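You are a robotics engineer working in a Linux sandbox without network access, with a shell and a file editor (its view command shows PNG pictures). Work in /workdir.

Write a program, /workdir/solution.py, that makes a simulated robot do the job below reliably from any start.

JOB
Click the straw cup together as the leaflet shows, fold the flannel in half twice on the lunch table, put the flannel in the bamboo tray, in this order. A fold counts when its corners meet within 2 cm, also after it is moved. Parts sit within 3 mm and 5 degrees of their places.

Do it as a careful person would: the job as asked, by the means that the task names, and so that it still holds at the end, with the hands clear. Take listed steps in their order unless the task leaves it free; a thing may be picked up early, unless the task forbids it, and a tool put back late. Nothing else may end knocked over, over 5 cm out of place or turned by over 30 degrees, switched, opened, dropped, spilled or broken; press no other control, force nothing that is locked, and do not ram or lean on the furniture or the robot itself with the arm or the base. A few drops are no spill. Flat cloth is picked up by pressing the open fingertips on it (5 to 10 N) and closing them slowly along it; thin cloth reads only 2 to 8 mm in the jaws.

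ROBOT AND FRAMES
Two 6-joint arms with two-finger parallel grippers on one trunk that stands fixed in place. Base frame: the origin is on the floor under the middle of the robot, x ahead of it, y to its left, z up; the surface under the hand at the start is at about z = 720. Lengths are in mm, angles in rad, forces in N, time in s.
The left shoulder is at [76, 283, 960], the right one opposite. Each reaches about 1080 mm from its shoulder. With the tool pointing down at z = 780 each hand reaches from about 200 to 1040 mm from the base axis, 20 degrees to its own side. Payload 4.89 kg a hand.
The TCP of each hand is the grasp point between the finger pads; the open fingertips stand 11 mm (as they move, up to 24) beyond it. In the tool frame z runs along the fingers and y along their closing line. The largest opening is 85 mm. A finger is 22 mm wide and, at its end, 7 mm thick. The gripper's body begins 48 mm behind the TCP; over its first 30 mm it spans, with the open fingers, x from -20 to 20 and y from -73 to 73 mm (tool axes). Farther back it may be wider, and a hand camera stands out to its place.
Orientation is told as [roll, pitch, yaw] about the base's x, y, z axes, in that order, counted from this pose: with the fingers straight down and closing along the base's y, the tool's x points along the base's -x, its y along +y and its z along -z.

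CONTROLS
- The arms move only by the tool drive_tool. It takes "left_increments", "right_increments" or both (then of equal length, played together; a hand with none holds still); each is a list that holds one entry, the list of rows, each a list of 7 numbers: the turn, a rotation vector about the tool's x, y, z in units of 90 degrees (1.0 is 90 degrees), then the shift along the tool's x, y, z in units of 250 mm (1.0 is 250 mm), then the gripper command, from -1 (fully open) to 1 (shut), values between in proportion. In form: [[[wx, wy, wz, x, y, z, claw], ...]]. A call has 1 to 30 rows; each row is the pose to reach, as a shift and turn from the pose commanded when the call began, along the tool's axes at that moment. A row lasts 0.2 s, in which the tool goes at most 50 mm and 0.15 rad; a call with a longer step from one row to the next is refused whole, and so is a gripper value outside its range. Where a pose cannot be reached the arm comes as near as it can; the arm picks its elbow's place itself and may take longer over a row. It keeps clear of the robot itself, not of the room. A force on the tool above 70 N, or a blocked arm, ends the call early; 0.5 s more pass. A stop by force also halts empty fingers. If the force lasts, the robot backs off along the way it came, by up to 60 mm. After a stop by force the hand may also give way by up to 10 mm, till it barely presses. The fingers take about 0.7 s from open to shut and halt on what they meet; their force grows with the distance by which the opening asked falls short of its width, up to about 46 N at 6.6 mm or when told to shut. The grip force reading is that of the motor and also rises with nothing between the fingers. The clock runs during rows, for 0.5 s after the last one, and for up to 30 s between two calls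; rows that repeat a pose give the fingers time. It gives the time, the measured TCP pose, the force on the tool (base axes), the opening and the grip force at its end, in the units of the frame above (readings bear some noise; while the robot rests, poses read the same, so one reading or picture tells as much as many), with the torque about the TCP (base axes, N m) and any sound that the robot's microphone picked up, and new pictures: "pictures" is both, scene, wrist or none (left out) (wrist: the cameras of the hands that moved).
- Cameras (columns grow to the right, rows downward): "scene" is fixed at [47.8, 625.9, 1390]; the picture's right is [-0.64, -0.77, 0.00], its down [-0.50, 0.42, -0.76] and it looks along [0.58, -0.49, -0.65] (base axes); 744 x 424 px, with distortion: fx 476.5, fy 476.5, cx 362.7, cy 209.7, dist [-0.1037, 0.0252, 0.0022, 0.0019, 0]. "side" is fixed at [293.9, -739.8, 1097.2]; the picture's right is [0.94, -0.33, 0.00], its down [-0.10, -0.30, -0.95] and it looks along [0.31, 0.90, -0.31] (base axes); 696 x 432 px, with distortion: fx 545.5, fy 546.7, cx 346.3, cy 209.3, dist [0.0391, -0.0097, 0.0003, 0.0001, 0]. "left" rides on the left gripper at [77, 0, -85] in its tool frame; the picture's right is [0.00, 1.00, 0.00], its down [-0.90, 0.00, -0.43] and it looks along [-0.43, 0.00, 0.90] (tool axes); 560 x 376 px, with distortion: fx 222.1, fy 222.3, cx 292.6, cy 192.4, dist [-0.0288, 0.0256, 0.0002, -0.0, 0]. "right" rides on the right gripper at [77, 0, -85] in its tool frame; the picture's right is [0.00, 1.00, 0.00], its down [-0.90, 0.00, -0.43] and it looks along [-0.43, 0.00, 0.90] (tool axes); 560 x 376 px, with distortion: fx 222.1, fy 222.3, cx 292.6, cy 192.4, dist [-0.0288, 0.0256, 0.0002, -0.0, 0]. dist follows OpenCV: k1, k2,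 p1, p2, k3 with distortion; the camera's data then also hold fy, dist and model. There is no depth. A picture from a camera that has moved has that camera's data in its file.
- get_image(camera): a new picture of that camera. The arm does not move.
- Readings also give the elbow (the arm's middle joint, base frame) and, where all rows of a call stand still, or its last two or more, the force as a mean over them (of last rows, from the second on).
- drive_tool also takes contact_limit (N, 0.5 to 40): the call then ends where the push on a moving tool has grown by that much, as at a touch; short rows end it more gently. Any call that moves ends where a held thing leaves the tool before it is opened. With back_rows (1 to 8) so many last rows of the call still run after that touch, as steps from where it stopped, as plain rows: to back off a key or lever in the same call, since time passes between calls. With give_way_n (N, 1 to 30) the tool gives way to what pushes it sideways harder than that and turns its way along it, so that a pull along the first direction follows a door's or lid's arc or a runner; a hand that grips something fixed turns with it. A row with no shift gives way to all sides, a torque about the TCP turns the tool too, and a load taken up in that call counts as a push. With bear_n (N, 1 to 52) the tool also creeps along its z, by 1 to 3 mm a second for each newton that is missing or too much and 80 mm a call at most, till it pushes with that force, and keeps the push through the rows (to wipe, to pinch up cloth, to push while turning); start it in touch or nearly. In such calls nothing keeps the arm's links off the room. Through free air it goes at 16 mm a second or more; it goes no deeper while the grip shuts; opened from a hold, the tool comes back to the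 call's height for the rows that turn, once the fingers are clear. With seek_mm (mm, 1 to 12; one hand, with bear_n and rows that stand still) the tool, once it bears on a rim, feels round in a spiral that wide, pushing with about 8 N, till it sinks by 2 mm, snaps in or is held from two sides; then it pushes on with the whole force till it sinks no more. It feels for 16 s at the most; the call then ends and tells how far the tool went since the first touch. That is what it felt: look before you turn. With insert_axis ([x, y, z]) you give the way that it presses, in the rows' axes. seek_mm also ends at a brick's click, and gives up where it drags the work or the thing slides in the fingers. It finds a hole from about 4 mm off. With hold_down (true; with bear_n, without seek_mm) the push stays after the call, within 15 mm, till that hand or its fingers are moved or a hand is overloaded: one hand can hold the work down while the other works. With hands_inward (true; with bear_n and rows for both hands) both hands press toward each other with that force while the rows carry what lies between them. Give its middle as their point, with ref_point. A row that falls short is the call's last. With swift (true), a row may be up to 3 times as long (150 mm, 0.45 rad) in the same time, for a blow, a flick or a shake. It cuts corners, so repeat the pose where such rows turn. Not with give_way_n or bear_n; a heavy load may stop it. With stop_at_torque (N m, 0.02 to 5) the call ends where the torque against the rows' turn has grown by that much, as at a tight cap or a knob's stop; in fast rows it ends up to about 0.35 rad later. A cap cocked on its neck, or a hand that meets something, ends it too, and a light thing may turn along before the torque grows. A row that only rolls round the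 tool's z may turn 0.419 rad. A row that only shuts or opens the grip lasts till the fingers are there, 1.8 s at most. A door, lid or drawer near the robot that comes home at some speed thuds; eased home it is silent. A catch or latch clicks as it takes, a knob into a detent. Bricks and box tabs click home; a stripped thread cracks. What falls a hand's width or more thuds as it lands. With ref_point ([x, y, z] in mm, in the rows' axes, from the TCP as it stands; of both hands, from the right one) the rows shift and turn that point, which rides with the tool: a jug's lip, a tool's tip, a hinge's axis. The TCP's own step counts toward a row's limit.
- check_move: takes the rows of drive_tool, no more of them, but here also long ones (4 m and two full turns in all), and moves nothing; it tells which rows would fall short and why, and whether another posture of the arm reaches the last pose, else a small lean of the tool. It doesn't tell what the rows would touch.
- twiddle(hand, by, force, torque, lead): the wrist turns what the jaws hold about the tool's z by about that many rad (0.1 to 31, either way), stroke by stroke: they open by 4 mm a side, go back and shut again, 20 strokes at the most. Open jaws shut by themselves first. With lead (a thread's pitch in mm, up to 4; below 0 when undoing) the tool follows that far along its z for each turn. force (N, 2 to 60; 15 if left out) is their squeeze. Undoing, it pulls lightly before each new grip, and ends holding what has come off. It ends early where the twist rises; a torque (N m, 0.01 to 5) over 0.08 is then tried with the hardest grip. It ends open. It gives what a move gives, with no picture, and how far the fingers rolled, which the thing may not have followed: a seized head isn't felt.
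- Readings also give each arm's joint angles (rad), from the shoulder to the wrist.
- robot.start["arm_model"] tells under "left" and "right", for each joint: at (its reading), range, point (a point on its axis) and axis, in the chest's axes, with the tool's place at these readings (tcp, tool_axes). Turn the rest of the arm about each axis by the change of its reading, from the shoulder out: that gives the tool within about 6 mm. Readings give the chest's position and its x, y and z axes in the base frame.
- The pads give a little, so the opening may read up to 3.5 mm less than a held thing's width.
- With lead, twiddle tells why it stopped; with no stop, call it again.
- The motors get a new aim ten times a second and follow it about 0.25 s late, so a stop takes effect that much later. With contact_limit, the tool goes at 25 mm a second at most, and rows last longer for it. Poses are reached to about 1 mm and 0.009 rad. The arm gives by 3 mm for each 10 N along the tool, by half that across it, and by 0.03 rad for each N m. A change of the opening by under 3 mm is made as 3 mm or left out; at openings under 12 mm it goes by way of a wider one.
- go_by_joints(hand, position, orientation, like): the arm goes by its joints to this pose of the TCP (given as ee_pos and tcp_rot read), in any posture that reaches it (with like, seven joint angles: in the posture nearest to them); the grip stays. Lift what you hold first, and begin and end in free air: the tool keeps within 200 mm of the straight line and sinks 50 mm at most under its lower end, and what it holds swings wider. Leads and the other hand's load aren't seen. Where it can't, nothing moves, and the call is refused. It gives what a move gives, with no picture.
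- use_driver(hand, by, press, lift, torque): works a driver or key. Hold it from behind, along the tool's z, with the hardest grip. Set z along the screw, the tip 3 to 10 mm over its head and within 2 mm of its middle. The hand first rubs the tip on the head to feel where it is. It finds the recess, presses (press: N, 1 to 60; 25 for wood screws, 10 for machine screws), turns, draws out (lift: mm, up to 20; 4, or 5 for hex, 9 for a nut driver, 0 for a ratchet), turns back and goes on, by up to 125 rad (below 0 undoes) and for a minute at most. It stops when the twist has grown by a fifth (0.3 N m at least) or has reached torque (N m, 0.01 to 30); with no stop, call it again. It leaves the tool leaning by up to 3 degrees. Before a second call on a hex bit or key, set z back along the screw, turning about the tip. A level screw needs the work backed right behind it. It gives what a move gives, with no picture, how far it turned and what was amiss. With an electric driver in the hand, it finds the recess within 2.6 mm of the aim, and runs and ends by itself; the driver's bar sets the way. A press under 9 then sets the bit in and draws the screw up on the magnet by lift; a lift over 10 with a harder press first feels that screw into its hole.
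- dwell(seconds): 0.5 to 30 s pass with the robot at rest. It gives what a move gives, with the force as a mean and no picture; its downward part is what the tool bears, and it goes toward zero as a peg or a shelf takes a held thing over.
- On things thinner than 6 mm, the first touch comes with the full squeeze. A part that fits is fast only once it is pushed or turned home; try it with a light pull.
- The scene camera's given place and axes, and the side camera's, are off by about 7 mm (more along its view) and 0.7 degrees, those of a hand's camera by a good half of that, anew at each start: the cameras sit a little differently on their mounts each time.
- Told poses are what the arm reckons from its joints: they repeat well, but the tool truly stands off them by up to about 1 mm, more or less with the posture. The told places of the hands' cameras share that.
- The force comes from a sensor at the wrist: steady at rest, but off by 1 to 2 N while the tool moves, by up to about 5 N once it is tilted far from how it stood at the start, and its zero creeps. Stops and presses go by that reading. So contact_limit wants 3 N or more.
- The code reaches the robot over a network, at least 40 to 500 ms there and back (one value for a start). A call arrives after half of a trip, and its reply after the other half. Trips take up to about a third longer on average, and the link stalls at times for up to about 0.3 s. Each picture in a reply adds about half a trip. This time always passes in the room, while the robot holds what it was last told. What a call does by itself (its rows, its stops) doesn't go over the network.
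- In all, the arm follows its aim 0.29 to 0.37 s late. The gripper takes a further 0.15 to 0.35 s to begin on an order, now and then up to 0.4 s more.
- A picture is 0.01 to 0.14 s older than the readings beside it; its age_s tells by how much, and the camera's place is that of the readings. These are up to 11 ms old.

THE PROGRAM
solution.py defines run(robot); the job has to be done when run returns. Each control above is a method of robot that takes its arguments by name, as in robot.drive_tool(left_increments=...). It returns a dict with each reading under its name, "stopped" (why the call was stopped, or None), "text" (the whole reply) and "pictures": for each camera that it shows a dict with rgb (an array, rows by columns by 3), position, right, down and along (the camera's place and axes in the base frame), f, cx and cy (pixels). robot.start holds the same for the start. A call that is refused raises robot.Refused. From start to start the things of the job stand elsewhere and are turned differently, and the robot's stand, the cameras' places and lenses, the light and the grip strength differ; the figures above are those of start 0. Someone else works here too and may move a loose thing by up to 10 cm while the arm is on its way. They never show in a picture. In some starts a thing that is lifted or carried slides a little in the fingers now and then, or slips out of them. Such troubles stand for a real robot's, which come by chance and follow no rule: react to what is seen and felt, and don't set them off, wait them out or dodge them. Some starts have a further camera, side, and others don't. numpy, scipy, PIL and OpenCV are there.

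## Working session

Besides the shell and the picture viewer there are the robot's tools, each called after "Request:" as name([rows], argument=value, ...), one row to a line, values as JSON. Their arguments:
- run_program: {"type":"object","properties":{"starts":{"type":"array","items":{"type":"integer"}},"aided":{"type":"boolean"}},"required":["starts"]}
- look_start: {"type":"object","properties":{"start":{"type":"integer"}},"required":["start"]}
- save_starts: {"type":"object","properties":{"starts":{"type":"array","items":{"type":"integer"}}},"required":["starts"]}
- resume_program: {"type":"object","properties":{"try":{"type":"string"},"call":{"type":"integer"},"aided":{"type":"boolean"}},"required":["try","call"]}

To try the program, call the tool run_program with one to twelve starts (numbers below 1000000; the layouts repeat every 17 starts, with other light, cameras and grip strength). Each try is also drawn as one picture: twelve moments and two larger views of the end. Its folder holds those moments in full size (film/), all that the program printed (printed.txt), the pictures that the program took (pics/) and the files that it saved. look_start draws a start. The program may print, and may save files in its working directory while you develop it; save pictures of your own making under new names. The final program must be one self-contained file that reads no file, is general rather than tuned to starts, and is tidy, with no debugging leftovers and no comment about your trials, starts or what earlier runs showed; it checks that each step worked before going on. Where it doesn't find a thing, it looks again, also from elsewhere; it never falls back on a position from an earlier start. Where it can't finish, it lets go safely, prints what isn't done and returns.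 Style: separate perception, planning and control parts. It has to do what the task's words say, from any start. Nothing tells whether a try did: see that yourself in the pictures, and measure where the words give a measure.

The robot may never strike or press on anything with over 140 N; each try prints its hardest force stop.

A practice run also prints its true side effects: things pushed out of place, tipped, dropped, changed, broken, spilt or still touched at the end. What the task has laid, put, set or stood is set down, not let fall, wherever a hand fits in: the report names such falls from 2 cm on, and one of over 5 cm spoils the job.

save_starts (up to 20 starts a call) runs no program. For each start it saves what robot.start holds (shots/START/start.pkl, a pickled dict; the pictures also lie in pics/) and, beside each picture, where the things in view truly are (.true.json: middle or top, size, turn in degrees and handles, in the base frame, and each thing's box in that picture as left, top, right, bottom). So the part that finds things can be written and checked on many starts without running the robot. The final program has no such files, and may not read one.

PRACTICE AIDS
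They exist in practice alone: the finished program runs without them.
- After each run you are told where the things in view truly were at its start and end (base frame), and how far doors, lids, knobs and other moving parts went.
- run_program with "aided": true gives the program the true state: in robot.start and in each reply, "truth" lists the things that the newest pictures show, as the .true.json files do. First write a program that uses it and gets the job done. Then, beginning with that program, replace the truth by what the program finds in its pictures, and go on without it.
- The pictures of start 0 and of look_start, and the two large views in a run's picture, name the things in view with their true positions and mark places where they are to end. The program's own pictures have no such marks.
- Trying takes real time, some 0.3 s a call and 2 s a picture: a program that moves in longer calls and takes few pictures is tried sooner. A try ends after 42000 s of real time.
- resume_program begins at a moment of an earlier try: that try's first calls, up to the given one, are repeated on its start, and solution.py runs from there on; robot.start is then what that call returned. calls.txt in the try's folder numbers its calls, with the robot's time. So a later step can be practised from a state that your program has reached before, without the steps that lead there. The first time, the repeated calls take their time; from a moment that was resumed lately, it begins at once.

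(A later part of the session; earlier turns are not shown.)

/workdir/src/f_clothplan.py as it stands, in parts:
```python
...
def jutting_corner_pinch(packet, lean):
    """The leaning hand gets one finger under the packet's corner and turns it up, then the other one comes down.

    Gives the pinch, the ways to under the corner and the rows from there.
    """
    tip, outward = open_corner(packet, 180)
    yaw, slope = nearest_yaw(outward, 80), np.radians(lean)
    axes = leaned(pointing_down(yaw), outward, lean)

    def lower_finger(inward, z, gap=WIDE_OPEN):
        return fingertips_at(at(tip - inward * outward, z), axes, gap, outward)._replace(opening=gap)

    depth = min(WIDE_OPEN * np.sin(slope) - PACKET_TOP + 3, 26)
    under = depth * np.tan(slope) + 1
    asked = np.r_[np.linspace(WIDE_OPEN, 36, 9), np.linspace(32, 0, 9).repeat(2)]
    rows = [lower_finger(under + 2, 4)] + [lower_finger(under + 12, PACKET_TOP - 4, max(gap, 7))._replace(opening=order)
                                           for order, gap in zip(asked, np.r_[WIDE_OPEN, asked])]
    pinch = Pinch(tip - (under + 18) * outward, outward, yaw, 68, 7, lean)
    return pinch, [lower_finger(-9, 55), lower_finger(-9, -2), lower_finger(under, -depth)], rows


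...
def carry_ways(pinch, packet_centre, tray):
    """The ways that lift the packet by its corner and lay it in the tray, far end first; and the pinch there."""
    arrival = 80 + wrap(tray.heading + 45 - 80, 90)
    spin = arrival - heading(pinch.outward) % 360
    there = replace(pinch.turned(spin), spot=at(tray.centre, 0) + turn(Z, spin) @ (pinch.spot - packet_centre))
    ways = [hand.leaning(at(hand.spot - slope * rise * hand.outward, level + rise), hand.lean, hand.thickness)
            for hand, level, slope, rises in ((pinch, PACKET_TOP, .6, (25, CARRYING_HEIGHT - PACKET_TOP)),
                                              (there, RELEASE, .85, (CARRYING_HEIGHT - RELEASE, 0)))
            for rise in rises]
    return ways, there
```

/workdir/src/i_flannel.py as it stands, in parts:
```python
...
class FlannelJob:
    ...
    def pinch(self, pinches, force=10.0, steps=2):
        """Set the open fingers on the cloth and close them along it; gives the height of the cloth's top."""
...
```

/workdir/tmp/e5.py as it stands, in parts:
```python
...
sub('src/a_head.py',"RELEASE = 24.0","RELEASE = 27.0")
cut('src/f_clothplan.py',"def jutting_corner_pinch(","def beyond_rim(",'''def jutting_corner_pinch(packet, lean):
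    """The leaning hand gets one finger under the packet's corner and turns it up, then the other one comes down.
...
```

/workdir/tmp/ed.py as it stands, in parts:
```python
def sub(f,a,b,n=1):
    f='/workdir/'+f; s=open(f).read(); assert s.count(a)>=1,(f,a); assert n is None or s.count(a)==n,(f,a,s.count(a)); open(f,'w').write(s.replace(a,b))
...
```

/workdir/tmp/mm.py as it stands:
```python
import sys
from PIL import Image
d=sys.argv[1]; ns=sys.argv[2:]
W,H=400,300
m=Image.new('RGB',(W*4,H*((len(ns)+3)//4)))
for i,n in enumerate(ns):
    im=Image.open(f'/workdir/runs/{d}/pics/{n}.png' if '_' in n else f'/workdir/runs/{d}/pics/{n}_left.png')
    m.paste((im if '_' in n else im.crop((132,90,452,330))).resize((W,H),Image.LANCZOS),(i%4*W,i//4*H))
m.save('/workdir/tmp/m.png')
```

Request:
resume_program(try="044_start393", call=83, aided=true)

```text
start 393: the program ran to its end; ended at 342 s after 22 calls; force stops 0; side effects: none; picture: runs/051_start393/film.png
truly, at the start (base frame, mm): two-handled cup holder middle [623.0, -55.0, 756.0], turned -2.0 degrees; white cup liner middle [590.0, -217.0, 773.0], turned -90.0 degrees; purple name band middle [587.0, -313.0, 735.0], turned -90.0 degrees; blue straw middle [595.0, -390.0, 790.0], turned -90.0 degrees; yellow cup lid middle [500.0, -220.0, 742.0], turned -90.0 degrees; pink mouthpiece middle [495.0, -305.0, 743.0], turned -90.0 degrees; green straw cover middle [500.0, -375.0, 762.0], turned -90.0 degrees; flannel middle [545.0, 143.0, 740.0], its own corners [[450.0, 157.0, 723.0], [532.0, 83.0, 723.0], [719.0, 176.0, 723.0], [507.0, 241.0, 757.0]], 35% lying open; lunch table top [700.0, 50.0, 720.0], turned 180.0 degrees; cloth tray top [563.0, 322.0, 725.0], turned -93.0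 degrees; cup parts board middle [545.0, -295.0, 742.0], turned -90.0 degrees; bamboo tray middle [563.0, 322.0, 729.0], turned -93.0 degrees; straw cup leaflet middle [868.0, 147.0, 853.0], turned -104.0 degrees
truly, at the end (base frame, mm): two-handled cup holder middle [398.0, -470.0, 756.0], turned -90.0 degrees; white cup liner middle [590.0, -217.0, 773.0], turned -90.0 degrees; purple name band middle [587.0, -313.0, 735.0], turned -90.0 degrees; blue straw middle [595.0, -390.0, 790.0], turned -90.0 degrees; yellow cup lid middle [500.0, -220.0, 742.0], turned -90.0 degrees; pink mouthpiece middle [495.0, -305.0, 743.0], turned -90.0 degrees; green straw cover middle [500.0, -375.0, 762.0], turned -90.0 degrees; flannel middle [569.0, 332.0, 738.0], its own corners [[636.0, 394.0, 728.0], [631.0, 413.0, 747.0], [650.0, 397.0, 738.0], [632.0, 403.0, 736.0]], 28% lying open; lunch table top [700.0, 50.0, 720.0], turned 180.0 degrees; cloth tray top [568.0, 326.0, 725.0], turned -94.0 degrees; bamboo tray middle [568.0, 326.0, 729.0], turned -94.0 degrees; cup parts board middle [545.0, -295.0, 742.0], turned -90.0 degrees; straw cup leaflet middle [868.0, 147.0, 853.0], turned -104.0 degrees
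```

```bash
cd /workdir; grep REACH runs/051_start393/log.txt | cut -c1-250; python3 tmp/pk5.py 050;  python3 tmp/pk5.py 051; ls runs/051_start393/pics | grep png | tr '\n' ' '
```

```text
393
  seen g           z   0 y   0 l   B -159  337    3 |    4   -5    6 |   11    9    5 |    3   -5   27 | c  -89    1 max  16
  seen g           z   0 y   0 l   B -270   96    0 |    4   -5    7 |   10    9    7 |    3   -6   29 | c  -90   -4 max  17
  peek g64.4/0.0   z 157 y  75 l22 B   34  -58    0 |    3   -6    7 |   12    6    7 |    1   -7   29 | c  -88   17 max  17
  peek g64.4/0.1   z  80 y  89 l27 B   -3   -7    0 |    4   -5    7 |   10    9    7 |    3   -6   29 | c  -90   -4 max  17
  peek g64.4/0.2   z  15 y  89 l27 B    0   -7    4 |    4   -5    8 |   10   10    9 |    1   -1   23 | c  -88   -4 max  16
  peek g48.0/0.6   z  22 y  89 l27 B    6   -8    3 |    4   -4    8 |   10   11   10 |    1   -0   24 | c  -88   -3 max  16
  peek g27.6/0.3   z  36 y  89 l27 B    3   -8   16 |    5   -3   15 |    6   11   12 |    3   -1   31 | c  -77   -3 max  14
  peek g10.8/6.7   z  42 y  89 l27 B   -5   -8   25 |    8   -3   14 |   10   12   22 |    9   -3   30 | c  -63   -3 max  16
  peek g8.1/36.7   z  43 y  89 l27 B   -5   -8   26 |    7   -3   15 |   10   12   22 |   10   -3   29 | c  -62   -4 max  16
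  peek g8.1/36.0   z 224 y  89 l27 B   -5   -8  207 |    7   -3   15 |   10   12   22 |   10   -3   29 | c  -15   -4 max  16
  peek g8.1/36.6   z 224 y   3 l12 B   -1   -8  207 |    3   -7   15 |    3   10   23 |    2   -5   31 | c   -8  -10 max  17
  peek g8.1/36.1   z 149 y -48 l27 B   -6   -5  132 |    7   -8   14 |   10    7   22 |   12  -10   29 | c  -27   -8 max  17
  peek g8.5/38.1   z  45 y -48 l28 B   -6   -5   28 |    7   -8   13 |   10    8   22 |   11   -9   29 | c  -70   -6 max  17
  peek g64.4/0.3   z  37 y -47 l11 B   -9   -4    8 |    9   -8    6 |   16    6    7 |   15  -13   20 | c  -85   -7 max  20
  peek g64.4/0.1   z  96 y -48 l10 B  -10   -5    8 |    8   -8    5 |   16    6    6 |   14  -14   19 | c  -87   -5 max  21
  seen g85.2/0.1   z 205 y  -0 l8  B   25  -39    8 |    8   -7    5 |   16    7    6 |   15  -14   19 | c  -86   -9 max  21
393
  seen g           z   0 y   0 l   B -159  337    3 |    4   -5    6 |   11    9    5 |    3   -5   27 | c  -89    1 max  16
  seen g           z   0 y   0 l   B -270   93    0 |    4   -5    7 |   10   10    7 |    3   -5   29 | c  -90   -3 max  17
  peek g85.2/0.0   z 157 y  75 l31 B   42  -60    0 |    3   -6    7 |   12    7    7 |    2   -6   29 | c  -88   18 max  17
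  peek g85.2/0.1   z  89 y  89 l38 B    7   -7    0 |    4   -5    7 |   10   10    7 |    3   -5   29 | c  -90   -3 max  17
  peek g85.2/0.0   z   8 y  89 l38 B   38   -7    0 |    4   -5    7 |   10   10    7 |    3   -5   29 | c  -90   -3 max  17
  peek g67.2/0.1   z  52 y  89 l38 B   24   -7   34 |   -0   -6   10 |    3   11   24 |   -0  -13   28 | c  -74   -5 max  24
  peek g17.9/0.6   z  44 y  89 l38 B    1   -8   34 |    1   -6    8 |   10   11   18 |    3  -13   24 | c  -75   -4 max  25
  peek g8.8/35.8   z  39 y  89 l38 B   -2   -8   31 |    4   -6    7 |   12   11   18 |    9  -12   21 | c  -73   -3 max  23
  peek g8.8/35.2   z 222 y  89 l38 B   -2   -9  214 |    3   -6    6 |   12   11   17 |    9  -12   20 | c  -26    0 max  23
  peek g8.5/34.6   z 221 y   3 l17 B    0   -8  214 |    1  -10    6 |    4   10   19 |   -1  -14   23 | c  -14   -7 max  25
  peek g8.5/34.6   z 147 y -48 l38 B   -3   -6  139 |    3  -14    5 |   12    6   17 |    4  -17   23 | c  -35   -0 max  24
  peek g8.5/35.5   z  44 y -48 l38 B   -4   -6   36 |    4  -13    5 |   13    6   17 |    5  -17   23 | c  -77    1 max  25
  peek g68.8/0.0   z  38 y -48 l13 B    0   -7    8 |    3   -9    8 |   12    7   10 |    9  -17   19 | c  -91    1 max  25
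  peek g68.4/0.0   z  96 y -48 l12 B   -0   -6    8 |    3   -9    8 |   12    7   10 |    9  -17   19 | c  -91    1 max  25
  seen g85.2/0.0   z 205 y   0 l8  B   45  -39    8 |    4   -9    8 |   12    8   10 |   11  -17   19 | c  -91   -7 max  25
111_right.png 112_right.png 113_right.png 114_right.png 115_right.png 116_right.png 119_left.png 121_left.png 122_left.png 123_left.png 124_left.png 126_left.png 127_left.png 128_left.png 129_left.png 130_left.png 132_left.png 133_left.png 134_left.png 135_left.png 136_left.png 
```

```bash
cd /workdir; python3 tmp/mm.py 051_start393 122 123 124 126 127 128 129 130 132 133 134 136_left;  sed -n '/TRUE tray/,$p' runs/051_start393/log.txt | grep " l n" | cut -c1-220 | head -12
```

```text
   302.6 l n12 [328.7, 134.6, 156.9] > [328.4, 134.8, 157.1] y75 l31 F[0.6, 0.1, 0.7] g85.2/0.0 wrist  
   304.0 l n3 [279.9, 94.3, 89.6] > [279.3, 95.1, 89.3] y89 l38 F[0.7, -0.6, 0.5] g85.2/0.1 wrist  
   306.5 l n9 [310.2, 93.7, 8.6] > [310.1, 94.4, 8.5] y89 l38 F[0.2, -0.3, 0.8] g85.2/0.0 wrist  
   310.4 l n12 [314.6, 93.6, 52.4] > [314.2, 94.4, 51.7] y89 l38 F[0.9, -0.1, 0.4] g67.2/0.1 wrist  
   315.8 l n12 [290.2, 94.1, 44.0] > [290.2, 95.2, 43.6] y89 l38 F[0.3, 0.0, 0.6] g17.9/0.6 wrist  
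   319.9 l n12 [283.3, 94.2, 39.0] > [282.9, 95.4, 39.0] y89 l38 F[1.1, -0.5, 2.0] g8.8/35.8 wrist  
   323.0 l n12 [393.6, 92.1, 221.7] > [393.3, 92.8, 221.7] y89 l38 F[0.6, -0.4, -0.3] g8.8/35.2 wrist  
   326.1 l n12 [470.2, 206.7, 221.7] > [470.3, 207.0, 221.2] y3 l17 F[-1.1, -0.9, -0.2] g8.5/34.6 wrist  
   329.2 l n12 [561.3, 316.2, 147.6] > [561.5, 316.5, 147.2] y-48 l38 F[-2.1, -1.2, -0.5] g8.5/34.6 wrist  
   331.3 l n7 [626.4, 375.8, 43.7] > [626.7, 376.0, 43.9] y-48 l38 F[-2.5, -1.6, 2.5] g8.5/35.5 wrist  
   334.4 l n12 [639.1, 387.4, 37.3] > [639.2, 387.8, 38.3] y-48 l13 F[-1.4, -1.6, 2.8] g68.8/0.0 wrist  
   336.1 l n5 [640.6, 388.8, 96.0] > [640.5, 389.4, 96.0] y-48 l12 F[-1.0, -0.2, -0.9] g68.4/0.0 wrist  
```

View /workdir/tmp/m.png

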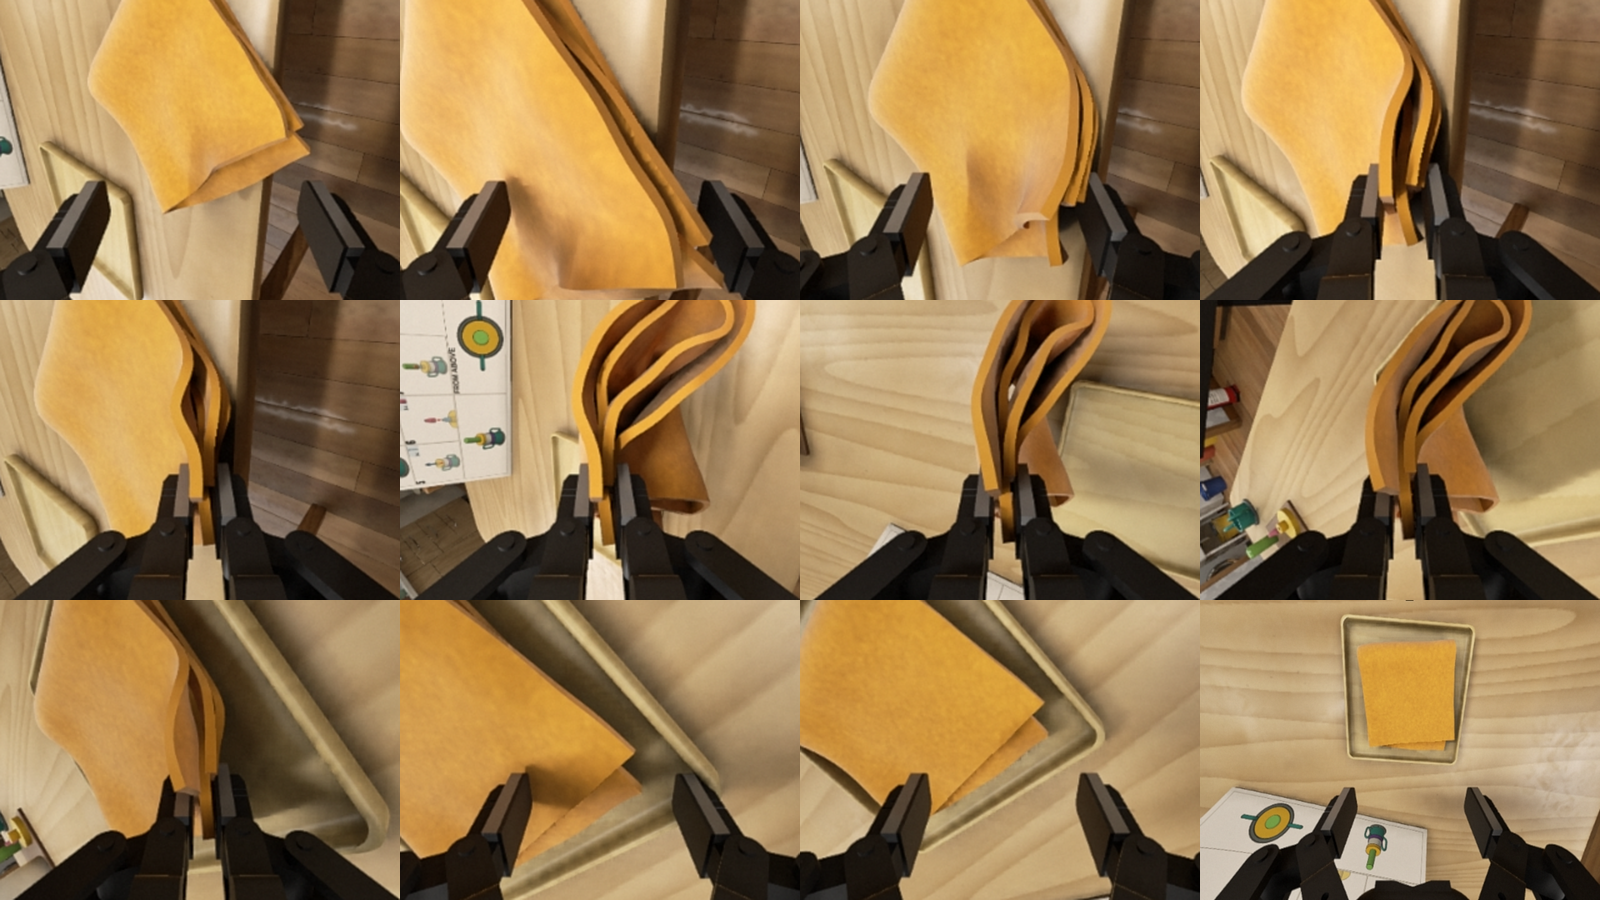

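```bash
cd /workdir/tmp; cat > e6.py <<'E'
from ed import *
sub('src/f_clothplan.py',"outward, yaw, 68, 7, lean)","outward, yaw, 54, 7, lean)")
sub('src/f_clothplan.py',"(pinch.spot - packet_centre))","(pinch.spot - packet_centre - 6 * pinch.outward))")
E
python3 e6.py; cd ..; python3 tmp/build.py dbg nocup var peek cm
```

```text
2210 lines
```

Request:
run_program(starts=[402,403,404,405,406,407,408,409,410,411,412,415], aided=true)

```text
start 402: the program ran to its end; ended at 347 s after 107 calls; force stops 0; side effects: none; picture: runs/052_start402/film.png
truly, at the start (base frame, mm): two-handled cup holder middle [714.0, -121.0, 756.0], turned 93.0 degrees; white cup liner middle [740.0, -267.0, 773.0], turned -90.0 degrees; purple name band middle [737.0, -363.0, 735.0], turned -90.0 degrees; blue straw middle [745.0, -440.0, 790.0], turned -90.0 degrees; yellow cup lid middle [650.0, -270.0, 742.0], turned -90.0 degrees; pink mouthpiece middle [645.0, -355.0, 743.0], turned -90.0 degrees; green straw cover middle [650.0, -425.0, 762.0], turned -90.0 degrees; flannel middle [695.0, 95.0, 738.0], its own corners [[599.0, 107.0, 723.0], [682.0, 33.0, 723.0], [871.0, 126.0, 723.0], [661.0, 201.0, 725.0]], 38% lying open; lunch table top [850.0, 0.0, 720.0], turned 180.0 degrees; cloth tray top [718.0, 350.0, 725.0], turned -112.0 degrees; cup parts board middle [695.0, -345.0, 742.0], turned -90.0 degrees; bamboo tray middle [718.0, 350.0, 729.0], turned -112.0 degrees
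truly, at the end (base frame, mm): two-handled cup holder middle [545.0, -520.0, 756.0], turned 90.0 degrees; white cup liner middle [740.0, -267.0, 773.0], turned -90.0 degrees; purple name band middle [737.0, -363.0, 735.0], turned -90.0 degrees; blue straw middle [745.0, -440.0, 790.0], turned -90.0 degrees; yellow cup lid middle [650.0, -270.0, 742.0], turned -90.0 degrees; pink mouthpiece middle [645.0, -355.0, 743.0], turned -90.0 degrees; green straw cover middle [650.0, -425.0, 762.0], turned -90.0 degrees; flannel middle [716.0, 348.0, 739.0], its own corners [[678.0, 430.0, 728.0], [666.0, 437.0, 747.0], [673.0, 441.0, 732.0], [670.0, 426.0, 732.0]], 27% lying open; lunch table top [850.0, 0.0, 720.0], turned 180.0 degrees; cloth tray top [718.0, 350.0, 725.0], turned -112.0 degrees; bamboo tray middle [718.0, 350.0, 729.0], turned -112.0 degrees; cup parts board middle [695.0, -345.0, 742.0], turned -90.0 degrees; straw cup leaflet middle [1015.0, -1.0, 853.0], turned -80.0 degrees

start 403: the program ran to its end; ended at 424 s after 126 calls; force stops 0; side effects: none; picture: runs/052_start403/film.png
truly, at the start (base frame, mm): two-handled cup holder middle [682.0, 9.0, 756.0], turned -168.0 degrees; white cup liner middle [690.0, -117.0, 773.0], turned -90.0 degrees; purple name band middle [687.0, -213.0, 735.0], turned -90.0 degrees; blue straw middle [695.0, -290.0, 790.0], turned -90.0 degrees; yellow cup lid middle [600.0, -120.0, 742.0], turned -90.0 degrees; pink mouthpiece middle [595.0, -205.0, 743.0], turned -90.0 degrees; green straw cover middle [600.0, -275.0, 762.0], turned -90.0 degrees; flannel middle [645.0, 245.0, 740.0], its own corners [[550.0, 258.0, 723.0], [632.0, 183.0, 723.0], [820.0, 278.0, 723.0], [613.0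, 352.0, 741.0]], 37% lying open; lunch table top [800.0, 150.0, 720.0], turned 180.0 degrees; cloth tray top [576.0, 444.0, 725.0], turned -111.0 degrees; cup parts board middle [645.0, -195.0, 742.0], turned -90.0 degrees; bamboo tray middle [576.0, 444.0, 729.0], turned -111.0 degrees
truly, at the end (base frame, mm): two-handled cup holder middle [497.0, -370.0, 756.0], turned -90.0 degrees; white cup liner middle [690.0, -117.0, 773.0], turned -90.0 degrees; purple name band middle [687.0, -213.0, 735.0], turned -90.0 degrees; blue straw middle [695.0, -290.0, 790.0], turned -90.0 degrees; yellow cup lid middle [600.0, -120.0, 742.0], turned -90.0 degrees; pink mouthpiece middle [595.0, -205.0, 743.0], turned -90.0 degrees; green straw cover middle [600.0, -275.0, 762.0], turned -90.0 degrees; flannel middle [581.0, 439.0, 741.0], its own corners [[542.0, 528.0, 728.0], [535.0, 524.0, 748.0], [534.0, 519.0, 741.0], [543.0, 528.0, 741.0]], 26% lying open; lunch table top [800.0, 150.0, 720.0], turned 180.0 degrees; cloth tray top [576.0, 444.0, 725.0], turned -111.0 degrees; bamboo tray middle [576.0, 444.0, 729.0], turned -111.0 degrees; cup parts board middle [645.0, -195.0, 742.0], turned -90.0 degrees; straw cup leaflet middle [982.0, 232.0, 853.0], turned -81.0 degrees

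start 404: the program ran to its end; ended at 345 s after 107 calls; force stops 0; side effects: none; picture: runs/052_start404/film.png
truly, at the start (base frame, mm): two-handled cup holder middle [603.0, -72.0, 756.0], turned 84.0 degrees; white cup liner middle [640.0, -217.0, 773.0], turned -90.0 degrees; purple name band middle [637.0, -313.0, 735.0], turned -90.0 degrees; blue straw middle [645.0, -390.0, 790.0], turned -90.0 degrees; yellow cup lid middle [550.0, -220.0, 742.0], turned -90.0 degrees; pink mouthpiece middle [545.0, -305.0, 743.0], turned -90.0 degrees; green straw cover middle [550.0, -375.0, 762.0], turned -90.0 degrees; flannel middle [595.0, 145.0, 738.0], its own corners [[499.0, 157.0, 723.0], [582.0, 83.0, 723.0], [771.0, 176.0, 723.0], [561.0, 251.0, 725.0]], 38% lying open; lunch table top [750.0, 50.0, 720.0], turned 180.0 degrees; cloth tray top [535.0, 386.0, 725.0], turned -96.0 degrees; cup parts board middle [595.0, -295.0, 742.0], turned -90.0 degrees; bamboo tray middle [535.0, 386.0, 729.0], turned -96.0 degrees; straw cup leaflet middle [922.0, -15.0, 853.0], turned -89.0 degrees
truly, at the end (base frame, mm): two-handled cup holder middle [446.0, -471.0, 756.0], turned 90.0 degrees; white cup liner middle [640.0, -217.0, 773.0], turned -90.0 degrees; purple name band middle [637.0, -313.0, 735.0], turned -90.0 degrees; blue straw middle [645.0, -390.0, 790.0], turned -90.0 degrees; yellow cup lid middle [550.0, -220.0, 742.0], turned -90.0 degrees; pink mouthpiece middle [545.0, -305.0, 743.0], turned -90.0 degrees; green straw cover middle [550.0, -375.0, 762.0], turned -90.0 degrees; flannel middle [534.0, 395.0, 739.0], its own corners [[604.0, 447.0, 728.0], [605.0, 467.0, 748.0], [614.0, 460.0, 738.0], [604.0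, 458.0, 733.0]], 27% lying open; lunch table top [750.0, 50.0, 720.0], turned 180.0 degrees; cloth tray top [535.0, 386.0, 725.0], turned -96.0 degrees; bamboo tray middle [535.0, 386.0, 729.0], turned -96.0 degrees; cup parts board middle [595.0, -295.0, 742.0], turned -90.0 degrees

start 405: the program ran to its end; ended at 350 s after 108 calls; force stops 0; side effects: none; picture: runs/052_start405/film.png
truly, at the start (base frame, mm): two-handled cup holder middle [623.0, -136.0, 756.0], turned 17.0 degrees; white cup liner middle [640.0, -267.0, 773.0], turned -90.0 degrees; purple name band middle [637.0, -363.0, 735.0], turned -90.0 degrees; blue straw middle [645.0, -440.0, 790.0], turned -90.0 degrees; yellow cup lid middle [550.0, -270.0, 742.0], turned -90.0 degrees; pink mouthpiece middle [699.0, -269.0, 728.0], turned -23.0 degrees; green straw cover middle [550.0, -425.0, 762.0], turned -90.0 degrees; flannel middle [596.0, 94.0, 739.0], its own corners [[500.0, 107.0, 723.0], [582.0, 33.0, 723.0], [770.0, 128.0, 723.0], [566.0, 200.0, 724.0]], 36% lying open; lunch table top [750.0, 0.0, 720.0], turned -180.0 degrees; cloth tray top [584.0, 307.0, 725.0], turned -105.0 degrees; cup parts board middle [595.0, -345.0, 742.0], turned -90.0 degrees; bamboo tray middle [584.0, 307.0, 729.0], turned -105.0 degrees; straw cup leaflet middle [914.0, 86.0, 853.0], turned -83.0 degrees
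truly, at the end (base frame, mm): two-handled cup holder middle [449.0, -522.0, 756.0], turned 90.0 degrees; white cup liner middle [640.0, -267.0, 773.0], turned -90.0 degrees; purple name band middle [637.0, -363.0, 735.0], turned -90.0 degrees; blue straw middle [645.0, -440.0, 790.0], turned -90.0 degrees; yellow cup lid middle [550.0, -270.0, 742.0], turned -90.0 degrees; pink mouthpiece middle [699.0, -269.0, 728.0], turned -23.0 degrees; green straw cover middle [550.0, -425.0, 762.0], turned -90.0 degrees; flannel middle [576.0, 305.0, 740.0], its own corners [[530.0, 384.0, 728.0], [520.0, 382.0, 753.0], [521.0, 382.0, 740.0], [527.0, 385.0, 734.0]], 26% lying open; lunch table top [750.0, 0.0, 720.0], turned -180.0 degrees; cloth tray top [584.0, 307.0, 725.0], turned -105.0 degrees; bamboo tray middle [584.0, 307.0, 729.0], turned -105.0 degrees; cup parts board middle [595.0, -345.0, 742.0], turned -90.0 degrees; straw cup leaflet middle [914.0, 86.0, 853.0], turned -83.0 degrees

start 406: the program ran to its end; ended at 348 s after 107 calls; force stops 0; side effects: none; picture: runs/052_start406/film.png
truly, at the start (base frame, mm): two-handled cup holder middle [709.0, -54.0, 756.0], turned 176.0 degrees; white cup liner middle [690.0, -167.0, 773.0], turned -90.0 degrees; purple name band middle [687.0, -263.0, 735.0], turned -90.0 degrees; blue straw middle [695.0, -340.0, 790.0], turned -90.0 degrees; yellow cup lid middle [600.0, -170.0, 742.0], turned -90.0 degrees; pink mouthpiece middle [595.0, -255.0, 743.0], turned -90.0 degrees; green straw cover middle [600.0, -325.0, 762.0], turned -90.0 degrees; flannel middle [645.0, 195.0, 739.0], its own corners [[550.0, 207.0, 723.0], [632.0, 133.0, 723.0], [819.0, 223.0, 723.0], [607.0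, 297.0, 740.0]], 36% lying open; lunch table top [800.0, 100.0, 720.0], turned 180.0 degrees; cloth tray top [599.0, 415.0, 725.0], turned -111.0 degrees; cup parts board middle [645.0, -245.0, 742.0], turned -90.0 degrees; bamboo tray middle [599.0, 415.0, 729.0], turned -111.0 degrees; straw cup leaflet middle [974.0, 219.0, 853.0], turned -77.0 degrees
truly, at the end (base frame, mm): two-handled cup holder middle [498.0, -420.0, 756.0], turned 90.0 degrees; white cup liner middle [690.0, -167.0, 773.0], turned -90.0 degrees; purple name band middle [687.0, -263.0, 735.0], turned -90.0 degrees; blue straw middle [695.0, -340.0, 790.0], turned -90.0 degrees; yellow cup lid middle [600.0, -170.0, 742.0], turned -90.0 degrees; pink mouthpiece middle [595.0, -255.0, 743.0], turned -90.0 degrees; green straw cover middle [600.0, -325.0, 762.0], turned -90.0 degrees; flannel middle [592.0, 410.0, 738.0], its own corners [[548.0, 495.0, 728.0], [540.0, 498.0, 741.0], [558.0, 502.0, 738.0], [545.0, 494.0, 734.0]], 27% lying open; lunch table top [800.0, 100.0, 720.0], turned 180.0 degrees; cloth tray top [599.0, 415.0, 725.0], turned -111.0 degrees; bamboo tray middle [599.0, 415.0, 729.0], turned -111.0 degrees; cup parts board middle [645.0, -245.0, 742.0], turned -90.0 degrees; straw cup leaflet middle [974.0, 219.0, 853.0], turned -77.0 degrees

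start 407: the program ran to its end; ended at 338 s after 107 calls; force stops 0; side effects: none; picture: runs/052_start407/film.png
truly, at the start (base frame, mm): two-handled cup holder middle [776.0, -101.0, 756.0], turned -129.0 degrees; white cup liner middle [755.0, -272.0, 773.0], turned -96.0 degrees; purple name band middle [742.0, -367.0, 735.0], turned -96.0 degrees; blue straw middle [742.0, -444.0, 790.0], turned -96.0 degrees; yellow cup lid middle [666.0, -265.0, 742.0], turned -96.0 degrees; pink mouthpiece middle [651.0, -349.0, 743.0], turned -96.0 degrees; green straw cover middle [649.0, -419.0, 762.0], turned -96.0 degrees; flannel middle [695.0, 95.0, 738.0], its own corners [[599.0, 107.0, 723.0], [682.0, 33.0, 723.0], [871.0, 127.0, 723.0], [661.0, 202.0, 725.0]], 38% lying open; lunch table top [850.0, 0.0, 720.0], turned -180.0 degrees; cloth tray top [653.0, 338.0, 725.0], turned -57.0 degrees; cup parts board middle [702.0, -344.0, 742.0], turned -96.0 degrees; bamboo tray middle [653.0, 338.0, 729.0], turned -57.0 degrees
truly, at the end (base frame, mm): two-handled cup holder middle [546.0, -526.0, 756.0], turned -90.0 degrees; white cup liner middle [755.0, -272.0, 773.0], turned -96.0 degrees; purple name band middle [742.0, -367.0, 735.0], turned -96.0 degrees; blue straw middle [742.0, -444.0, 790.0], turned -96.0 degrees; yellow cup lid middle [666.0, -265.0, 742.0], turned -96.0 degrees; pink mouthpiece middle [651.0, -349.0, 743.0], turned -96.0 degrees; green straw cover middle [649.0, -419.0, 762.0], turned -96.0 degrees; flannel middle [652.0, 339.0, 739.0], its own corners [[671.0, 429.0, 728.0], [659.0, 441.0, 745.0], [676.0, 437.0, 737.0], [662.0, 432.0, 734.0]], 28% lying open; lunch table top [850.0, 0.0, 720.0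], turned -180.0 degrees; cloth tray top [653.0, 338.0, 725.0], turned -57.0 degrees; bamboo tray middle [653.0, 338.0, 729.0], turned -57.0 degrees; cup parts board middle [702.0, -344.0, 742.0], turned -96.0 degrees

start 408: the program ran to its end; ended at 404 s after 112 calls; force stops 0; side effects: none; picture: runs/052_start408/film.png
truly, at the start (base frame, mm): two-handled cup holder middle [649.0, -45.0, 756.0], turned -11.0 degrees; white cup liner middle [646.0, -169.0, 773.0], turned -93.0 degrees; purple name band middle [639.0, -264.0, 735.0], turned -93.0 degrees; blue straw middle [644.0, -342.0, 790.0], turned -93.0 degrees; yellow cup lid middle [556.0, -168.0, 742.0], turned -93.0 degrees; pink mouthpiece middle [548.0, -252.0, 743.0], turned -93.0 degrees; green straw cover middle [549.0, -322.0, 762.0], turned -93.0 degrees; flannel middle [595.0, 195.0, 738.0], its own corners [[499.0, 207.0, 723.0], [582.0, 133.0, 723.0], [771.0, 226.0, 723.0], [561.0, 301.0, 725.0]], 38% lying open; lunch table top [750.0, 100.0, 720.0], turned 180.0 degrees; cloth tray top [519.0, 421.0, 725.0], turned -70.0 degrees; cup parts board middle [598.0, -245.0, 742.0], turned -93.0 degrees; bamboo tray middle [519.0, 421.0, 729.0], turned -70.0 degrees; straw cup leaflet middle [914.0, 163.0, 853.0], turned -75.0 degrees
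truly, at the end (base frame, mm): two-handled cup holder middle [449.0, -423.0, 756.0], turned -90.0 degrees; white cup liner middle [646.0, -169.0, 773.0], turned -93.0 degrees; purple name band middle [639.0, -264.0, 735.0], turned -93.0 degrees; blue straw middle [644.0, -342.0, 790.0], turned -93.0 degrees; yellow cup lid middle [556.0, -168.0, 742.0], turned -93.0 degrees; pink mouthpiece middle [548.0, -252.0, 743.0], turned -93.0 degrees; green straw cover middle [549.0, -322.0, 762.0], turned -93.0 degrees; flannel middle [415.0, 119.0, 733.0], its own corners [[323.0, 122.0, 720.0], [317.0, 120.0, 746.0], [315.0, 127.0, 731.0], [322.0, 121.0, 726.0]], 27% lying open; lunch table top [750.0, 100.0, 720.0], turned 180.0 degrees; cloth tray top [538.0, 452.0, 725.0], turned -67.0 degrees; bamboo tray middle [538.0, 452.0, 729.0], turned -67.0 degrees; straw cup leaflet middle [914.0, 163.0, 853.0], turned -75.0 degrees
Not done: put the flannel in the tray (the right hand does not reach).

start 409: the program ran to its end; ended at 383 s after 112 calls; force stops 0; side effects: none; picture: runs/052_start409/film.png
truly, at the start (base frame, mm): two-handled cup holder middle [673.0, -20.0, 756.0], turned 111.0 degrees; white cup liner middle [690.0, -167.0, 773.0], turned -90.0 degrees; purple name band middle [687.0, -263.0, 735.0], turned -90.0 degrees; blue straw middle [695.0, -340.0, 790.0], turned -90.0 degrees; yellow cup lid middle [600.0, -170.0, 742.0], turned -90.0 degrees; pink mouthpiece middle [595.0, -255.0, 743.0], turned -90.0 degrees; green straw cover middle [600.0, -325.0, 762.0], turned -90.0 degrees; flannel middle [645.0, 195.0, 738.0], its own corners [[549.0, 207.0, 723.0], [632.0, 133.0, 723.0], [821.0, 226.0, 723.0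], [611.0, 301.0, 725.0]], 38% lying open; lunch table top [800.0, 100.0, 720.0], turned 180.0 degrees; cloth tray top [665.0, 436.0, 725.0], turned -86.0 degrees; bamboo tray middle [665.0, 436.0, 729.0], turned -86.0 degrees; cup parts board middle [645.0, -245.0, 742.0], turned -90.0 degrees
truly, at the end (base frame, mm): two-handled cup holder middle [498.0, -425.0, 756.0], turned 90.0 degrees; white cup liner middle [690.0, -167.0, 773.0], turned -90.0 degrees; purple name band middle [687.0, -263.0, 735.0], turned -90.0 degrees; blue straw middle [695.0, -340.0, 790.0], turned -90.0 degrees; yellow cup lid middle [600.0, -170.0, 742.0], turned -90.0 degrees; pink mouthpiece middle [595.0, -255.0, 743.0], turned -90.0 degrees; green straw cover middle [600.0, -325.0, 762.0], turned -90.0 degrees; flannel middle [667.0, 431.0, 740.0], its own corners [[729.0, 498.0, 728.0], [721.0, 509.0, 758.0], [716.0, 513.0, 738.0], [727.0, 501.0, 733.0]], 25% lying open; lunch table top [800.0, 100.0, 720.0], turned 180.0 degrees; cloth tray top [665.0, 436.0, 725.0], turned -86.0 degrees; bamboo tray middle [665.0, 436.0, 729.0], turned -86.0 degrees; cup parts board middle [645.0, -245.0, 742.0], turned -90.0 degrees

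start 410: the program ran to its end; ended at 359 s after 108 calls; force stops 0; side effects: none; picture: runs/052_start410/film.png
truly, at the start (base frame, mm): two-handled cup holder middle [623.0, -55.0, 756.0], turned -2.0 degrees; white cup liner middle [590.0, -217.0, 773.0], turned -90.0 degrees; purple name band middle [587.0, -313.0, 735.0], turned -90.0 degrees; blue straw middle [595.0, -390.0, 790.0], turned -90.0 degrees; yellow cup lid middle [500.0, -220.0, 742.0], turned -90.0 degrees; pink mouthpiece middle [495.0, -305.0, 743.0], turned -90.0 degrees; green straw cover middle [500.0, -375.0, 762.0], turned -90.0 degrees; flannel middle [545.0, 143.0, 740.0], its own corners [[450.0, 157.0, 723.0], [532.0, 83.0, 723.0], [719.0, 177.0, 723.0], [507.0, 241.0, 757.0]], 35% lying open; lunch table top [700.0, 50.0, 720.0], turned -180.0 degrees; cloth tray top [563.0, 322.0, 725.0], turned -93.0 degrees; bamboo tray middle [563.0, 322.0, 729.0], turned -93.0 degrees; cup parts board middle [545.0, -295.0, 742.0], turned -90.0 degrees; straw cup leaflet middle [868.0, 147.0, 853.0], turned -104.0 degrees
truly, at the end (base frame, mm): two-handled cup holder middle [397.0, -470.0, 756.0], turned -90.0 degrees; white cup liner middle [590.0, -217.0, 773.0], turned -90.0 degrees; purple name band middle [587.0, -313.0, 735.0], turned -90.0 degrees; blue straw middle [595.0, -390.0, 790.0], turned -90.0 degrees; yellow cup lid middle [500.0, -220.0, 742.0], turned -90.0 degrees; pink mouthpiece middle [495.0, -305.0, 743.0], turned -90.0 degrees; green straw cover middle [500.0, -375.0, 762.0], turned -90.0 degrees; flannel middle [551.0, 312.0, 737.0], its own corners [[622.0, 371.0, 728.0], [619.0, 386.0, 748.0], [628.0, 383.0, 739.0], [620.0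, 380.0, 734.0]], 29% lying open; lunch table top [700.0, 50.0, 720.0], turned -180.0 degrees; cloth tray top [563.0, 322.0, 725.0], turned -93.0 degrees; bamboo tray middle [563.0, 322.0, 729.0], turned -93.0 degrees; cup parts board middle [545.0, -295.0, 742.0], turned -90.0 degrees; straw cup leaflet middle [868.0, 147.0, 853.0], turned -104.0 degrees

start 411: the program ran to its end; ended at 358 s after 110 calls; force stops 0; side effects: none; picture: runs/052_start411/film.png
truly, at the start (base frame, mm): two-handled cup holder middle [764.0, -62.0, 756.0], turned -139.0 degrees; white cup liner middle [761.0, -222.0, 773.0], turned -95.0 degrees; purple name band middle [750.0, -317.0, 735.0], turned -95.0 degrees; blue straw middle [752.0, -395.0, 790.0], turned -95.0 degrees; yellow cup lid middle [671.0, -218.0, 742.0], turned -95.0 degrees; pink mouthpiece middle [659.0, -302.0, 743.0], turned -95.0 degrees; green straw cover middle [658.0, -372.0, 762.0], turned -95.0 degrees; flannel middle [695.0, 145.0, 738.0], its own corners [[599.0, 157.0, 723.0], [682.0, 83.0, 723.0], [871.0, 176.0, 723.0], [661.0, 251.0, 725.0]], 38% lying open; lunch table top [850.0, 50.0, 720.0], turned 180.0 degrees; cloth tray top [612.0, 354.0, 725.0], turned -65.0 degrees; bamboo tray middle [612.0, 354.0, 729.0], turned -65.0 degrees; cup parts board middle [710.0, -296.0, 742.0], turned -95.0 degrees
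truly, at the end (base frame, mm): two-handled cup holder middle [547.0, -480.0, 756.0], turned -90.0 degrees; white cup liner middle [761.0, -222.0, 773.0], turned -95.0 degrees; purple name band middle [750.0, -317.0, 735.0], turned -95.0 degrees; blue straw middle [752.0, -395.0, 790.0], turned -95.0 degrees; yellow cup lid middle [671.0, -218.0, 742.0], turned -95.0 degrees; pink mouthpiece middle [659.0, -302.0, 743.0], turned -95.0 degrees; green straw cover middle [658.0, -372.0, 762.0], turned -95.0 degrees; flannel middle [612.0, 350.0, 742.0], its own corners [[636.0, 440.0, 728.0], [627.0, 452.0, 744.0], [635.0, 442.0, 739.0], [635.0, 439.0, 734.0]], 26% lying open; lunch table top [850.0, 50.0, 720.0], turned 180.0 degrees; cloth tray top [612.0, 354.0, 725.0], turned -65.0 degrees; bamboo tray middle [612.0, 354.0, 729.0], turned -65.0 degrees; cup parts board middle [710.0, -296.0, 742.0], turned -95.0 degrees

start 412: the program ran to its end; ended at 418 s after 124 calls; force stops 0; side effects: none; picture: runs/052_start412/film.png
truly, at the start (base frame, mm): two-handled cup holder middle [733.0, -114.0, 756.0], turned 162.0 degrees; white cup liner middle [740.0, -267.0, 773.0], turned -90.0 degrees; purple name band middle [737.0, -363.0, 735.0], turned -90.0 degrees; blue straw middle [745.0, -440.0, 790.0], turned -90.0 degrees; yellow cup lid middle [650.0, -270.0, 742.0], turned -90.0 degrees; pink mouthpiece middle [586.0, -273.0, 728.0], turned -20.0 degrees; green straw cover middle [650.0, -425.0, 762.0], turned -90.0 degrees; flannel middle [695.0, 95.0, 738.0], its own corners [[599.0, 107.0, 723.0], [682.0, 33.0, 723.0], [871.0, 126.0, 723.0], [661.0, 201.0, 725.0]], 38% lying open; lunch table top [850.0, 0.0, 720.0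], turned 180.0 degrees; cloth tray top [611.0, 342.0, 725.0], turned -60.0 degrees; cup parts board middle [695.0, -345.0, 742.0], turned -90.0 degrees; bamboo tray middle [611.0, 342.0, 729.0], turned -60.0 degrees; straw cup leaflet middle [1030.0, 22.0, 853.0], turned -110.0 degrees
truly, at the end (base frame, mm): two-handled cup holder middle [547.0, -518.0, 756.0], turned 90.0 degrees; white cup liner middle [740.0, -267.0, 773.0], turned -90.0 degrees; purple name band middle [737.0, -363.0, 735.0], turned -90.0 degrees; blue straw middle [745.0, -440.0, 790.0], turned -90.0 degrees; yellow cup lid middle [650.0, -270.0, 742.0], turned -90.0 degrees; pink mouthpiece middle [586.0, -273.0, 728.0], turned -20.0 degrees; green straw cover middle [650.0, -425.0, 762.0], turned -90.0 degrees; flannel middle [614.0, 336.0, 741.0], its own corners [[633.0, 427.0, 728.0], [620.0, 434.0, 745.0], [626.0, 430.0, 739.0], [627.0, 428.0, 733.0]], 27% lying open; lunch table top [850.0, 0.0, 720.0], turned 180.0 degrees; cloth tray top [611.0, 342.0, 725.0], turned -60.0 degrees; bamboo tray middle [611.0, 342.0, 729.0], turned -60.0 degrees; cup parts board middle [695.0, -345.0, 742.0], turned -90.0 degrees

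start 415: the program ran to its end; ended at 489 s after 134 calls; force stops 0; side effects: none; picture: runs/052_start415/film.png
truly, at the start (base frame, mm): two-handled cup holder middle [690.0, -163.0, 756.0], turned 174.0 degrees; white cup liner middle [690.0, -317.0, 773.0], turned -90.0 degrees; purple name band middle [731.0, -418.0, 734.0], turned -90.0 degrees; blue straw middle [695.0, -490.0, 790.0], turned -90.0 degrees; yellow cup lid middle [600.0, -320.0, 742.0], turned -90.0 degrees; pink mouthpiece middle [755.0, -325.0, 728.0], turned -67.0 degrees; green straw cover middle [600.0, -475.0, 762.0], turned -90.0 degrees; flannel middle [646.0, 38.0, 741.0], its own corners [[523.0, 43.0, 729.0], [632.0, -13.0, 723.0], [795.0, 11.0, 724.0], [627.0, 156.0, 728.0]], 34% lying open; lunch table top [800.0, -50.0, 720.0], turned 180.0 degrees; cloth tray top [647.0, 211.0, 725.0], turned -79.0 degrees; bamboo tray middle [647.0, 211.0, 729.0], turned -79.0 degrees; cup parts board middle [645.0, -395.0, 742.0], turned -90.0 degrees
truly, at the end (base frame, mm): two-handled cup holder middle [499.0, -568.0, 756.0], turned 90.0 degrees; white cup liner middle [692.0, -323.0, 773.0], turned -88.0 degrees; purple name band middle [731.0, -418.0, 734.0], turned -90.0 degrees; blue straw middle [695.0, -490.0, 790.0], turned -90.0 degrees; yellow cup lid middle [600.0, -320.0, 742.0], turned -90.0 degrees; pink mouthpiece middle [755.0, -325.0, 728.0], turned -67.0 degrees; green straw cover middle [600.0, -475.0, 762.0], turned -90.0 degrees; flannel middle [648.0, 218.0, 740.0], its own corners [[705.0, 297.0, 733.0], [686.0, 305.0, 733.0], [687.0, 307.0, 748.0], [706.0, 290.0, 728.0]], 26% lying open; lunch table top [800.0, -50.0, 720.0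], turned 180.0 degrees; cloth tray top [647.0, 211.0, 725.0], turned -79.0 degrees; bamboo tray middle [647.0, 211.0, 729.0], turned -79.0 degrees; cup parts board middle [645.0, -395.0, 742.0], turned -90.0 degrees; straw cup leaflet middle [975.0, -120.0, 853.0], turned -103.0 degrees
```

```bash
cd /workdir; grep -c REACH runs/052*/log.txt | tr '\n' ' '; grep '!!' runs/052*/log.txt; python3 tmp/pk5.py 052 | grep -v peek
```

```text
runs/052_start402/log.txt:0 runs/052_start403/log.txt:0 runs/052_start404/log.txt:0 runs/052_start405/log.txt:0 runs/052_start406/log.txt:0 runs/052_start407/log.txt:0 runs/052_start408/log.txt:4 runs/052_start409/log.txt:0 runs/052_start410/log.txt:0 runs/052_start411/log.txt:0 runs/052_start412/log.txt:0 runs/052_start415/log.txt:0 runs/052_start403/log.txt:!! move_holder: the right hand does not reach
runs/052_start408/log.txt:!! carry_to_tray: the left hand does not reach the flannel
runs/052_start408/log.txt:!! carry_to_tray: the right hand does not reach
runs/052_start408/log.txt:!! observe: the right hand does not reach
runs/052_start408/log.txt:!! put_in_tray: the right hand does not reach
runs/052_start412/log.txt:!! move_holder: the holder has slipped out of the fingers
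402
  seen g           z   0 y   0 l   B -292  436    3 |   -1   -6    4 |   11    4    5 |    4    3   28 | c  -91    4 max  15
  seen g           z   0 y   0 l   B -422   31    0 |   -0   -7    6 |   10    3    6 |    5    2   30 | c  -91    4 max  14
  seen g85.0/0.0   z 205 y  -0 l8  B  119  -57    8 |    0   -9    4 |   12    1    4 |   12   -7   19 | c  -90   -4 max  15
403
  seen g           z   0 y   0 l   B -198  492    3 |    1   -1   13 |   -5  -11   14 |   -4   -7   31 | c  -96   -1 max  12
  seen g           z   0 y   0 l   B -363  165   -1 |   -1   -2   18 |   -5  -12   17 |   -2   -7   32 | c  -95   -0 max  13
  seen g85.3/0.0   z 206 y   0 l8  B  121  -52    8 |   -0    1   13 |   -5  -11   13 |   -1   -8   20 | c  -97   -3 max  13
404
  seen g           z   0 y   0 l   B -235  375    3 |    3   -3    6 |    9   -1   11 |    6   -2   29 | c  -90   -2 max  9
  seen g           z   0 y   0 l   B -323   70    1 |    3   -1    6 |   10   -0   11 |    6   -2   29 | c  -91   -2 max  10
  seen g85.2/0.2   z 205 y  -0 l8  B   42  -35    8 |    8   -8    5 |   16   -3   10 |   14  -14   20 | c  -87  -10 max  20
405
  seen g           z   0 y   0 l   B -244  352    3 |   -0    1    6 |    0   -4   11 |   -2    3   30 | c  -94    4 max  8
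  seen g           z   0 y   0 l   B -320   16   -1 |    0    1    8 |    1   -4   14 |   -1    3   33 | c  -93    1 max  7
  seen g85.2/0.1   z 206 y   0 l8  B  126  -51    8 |    2   -2    6 |    3   -9   12 |    4  -10   25 | c  -91   -3 max  10
406
  seen g           z   0 y   0 l   B -223  472    3 |    0   -1    6 |   -1   11   11 |    4    6   27 | c  -94    5 max  12
  seen g           z   0 y   0 l   B -368  138    2 |   -0   -2    6 |   -1   11   12 |    3    4   28 | c  -95    5 max  13
  seen g85.2/0.1   z 204 y  -0 l8  B  124  -64    8 |    0   -3    6 |    2   12   10 |    6   -6   13 | c  -96    1 max  18
407
  seen g           z   0 y   0 l   B -291  446    3 |    3   -3    6 |    6    5   11 |    3   -1   26 | c  -93    3 max  9
  seen g           z   0 y   0 l   B -416   48   -1 |    3   -3    8 |    7    5   14 |    3   -2   29 | c  -92    2 max  9
  seen g85.2/0.0   z 205 y   0 l8  B   79  -55    8 |    2   -9    6 |    9    4    9 |   10  -14   17 | c  -92   -7 max  17
408
  seen g           z   0 y   0 l   B -188  433    3 |    1   -2    6 |    8    3   11 |    6   -2   25 | c  -93    4 max  9
  seen g           z   0 y   0 l   B -323  121    0 |    1   -2    6 |    8    5   11 |    6   -2   26 | c  -92   -3 max  10
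  seen g84.7/0.0   z 205 y   0 l8  B  130  -22    0 |    1   -2    6 |    8    5   11 |    6   -2   26 | c  -92    2 max  10
409
  seen g           z   0 y   0 l   B -223  469    3 |   -2   -2    8 |   -6  -12   12 |   -6    1   31 | c  -99    2 max  13
  seen g           z   0 y   0 l   B -355  147   -1 |   -1   -3   10 |   -5  -12   14 |   -4    0   32 | c  -97    2 max  13
  seen g85.3/0.0   z 205 y  -0 l8  B   47  -44    8 |    1   -3    5 |    3  -20   10 |    3  -13   30 | c  -91   -5 max  20
410
  seen g           z   0 y   0 l   B -202  317    3 |    5   -5    6 |    9   -2   12 |    2   -3   30 | c  -91   -2 max  9
  seen g           z   0 y   0 l   B -271   63   -1 |    5   -4    9 |   10   -1   15 |    4   -4   32 | c  -90   -2 max  10
  seen g85.1/0.1   z 205 y  -0 l8  B   40  -38    8 |    5   -8    6 |   13   -4   11 |    8  -13   20 | c  -92   -8 max  15
411
  seen g           z   0 y   0 l   B -274  480    3 |   -3    0    6 |   -2   -1   11 |    2    1   28 | c  -94    5 max  5
  seen g           z   0 y   0 l   B -423   53    1 |   -2   -1    6 |   -1   -1   12 |    3   -0   29 | c  -93    4 max  5
  seen g85.3/0.0   z 205 y  -0 l8  B   78  -59    8 |   -1   -1    6 |    2   -1   11 |   10  -11   16 | c  -93   -6 max  15
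412
  seen g           z   0 y   0 l   B -327  424    3 |   -5   -7    6 |   -5   -2   12 |   -2   -4   28 | c  -99    4 max  8
  seen g           z   0 y   0 l   B -417    1   -1 |   -4   -8    8 |   -4   -3   14 |   -0   -5   31 | c  -97    2 max  9
  seen g84.6/0.1   z 206 y   0 l8  B   79  -57    8 |    0   -6    5 |    2   -7   11 |    5  -14   17 | c  -93   -5 max  15
415
  seen g           z   0 y   0 l   B -321  324    3 |    1   -2    5 |    2  -13    4 |   -1  -10   17 | c  -94   -5 max  13
  seen g           z   0 y   0 l   B -377   -8  -14 |    7   -1   14 |    8  -14   17 |    6  -10   32 | c  -87   -6 max  16
  seen g84.8/0.0   z 206 y   0 l8  B   60  -39    8 |    6   -4    5 |    4  -25    5 |    6  -25   20 | c  -91  -19 max  25
```

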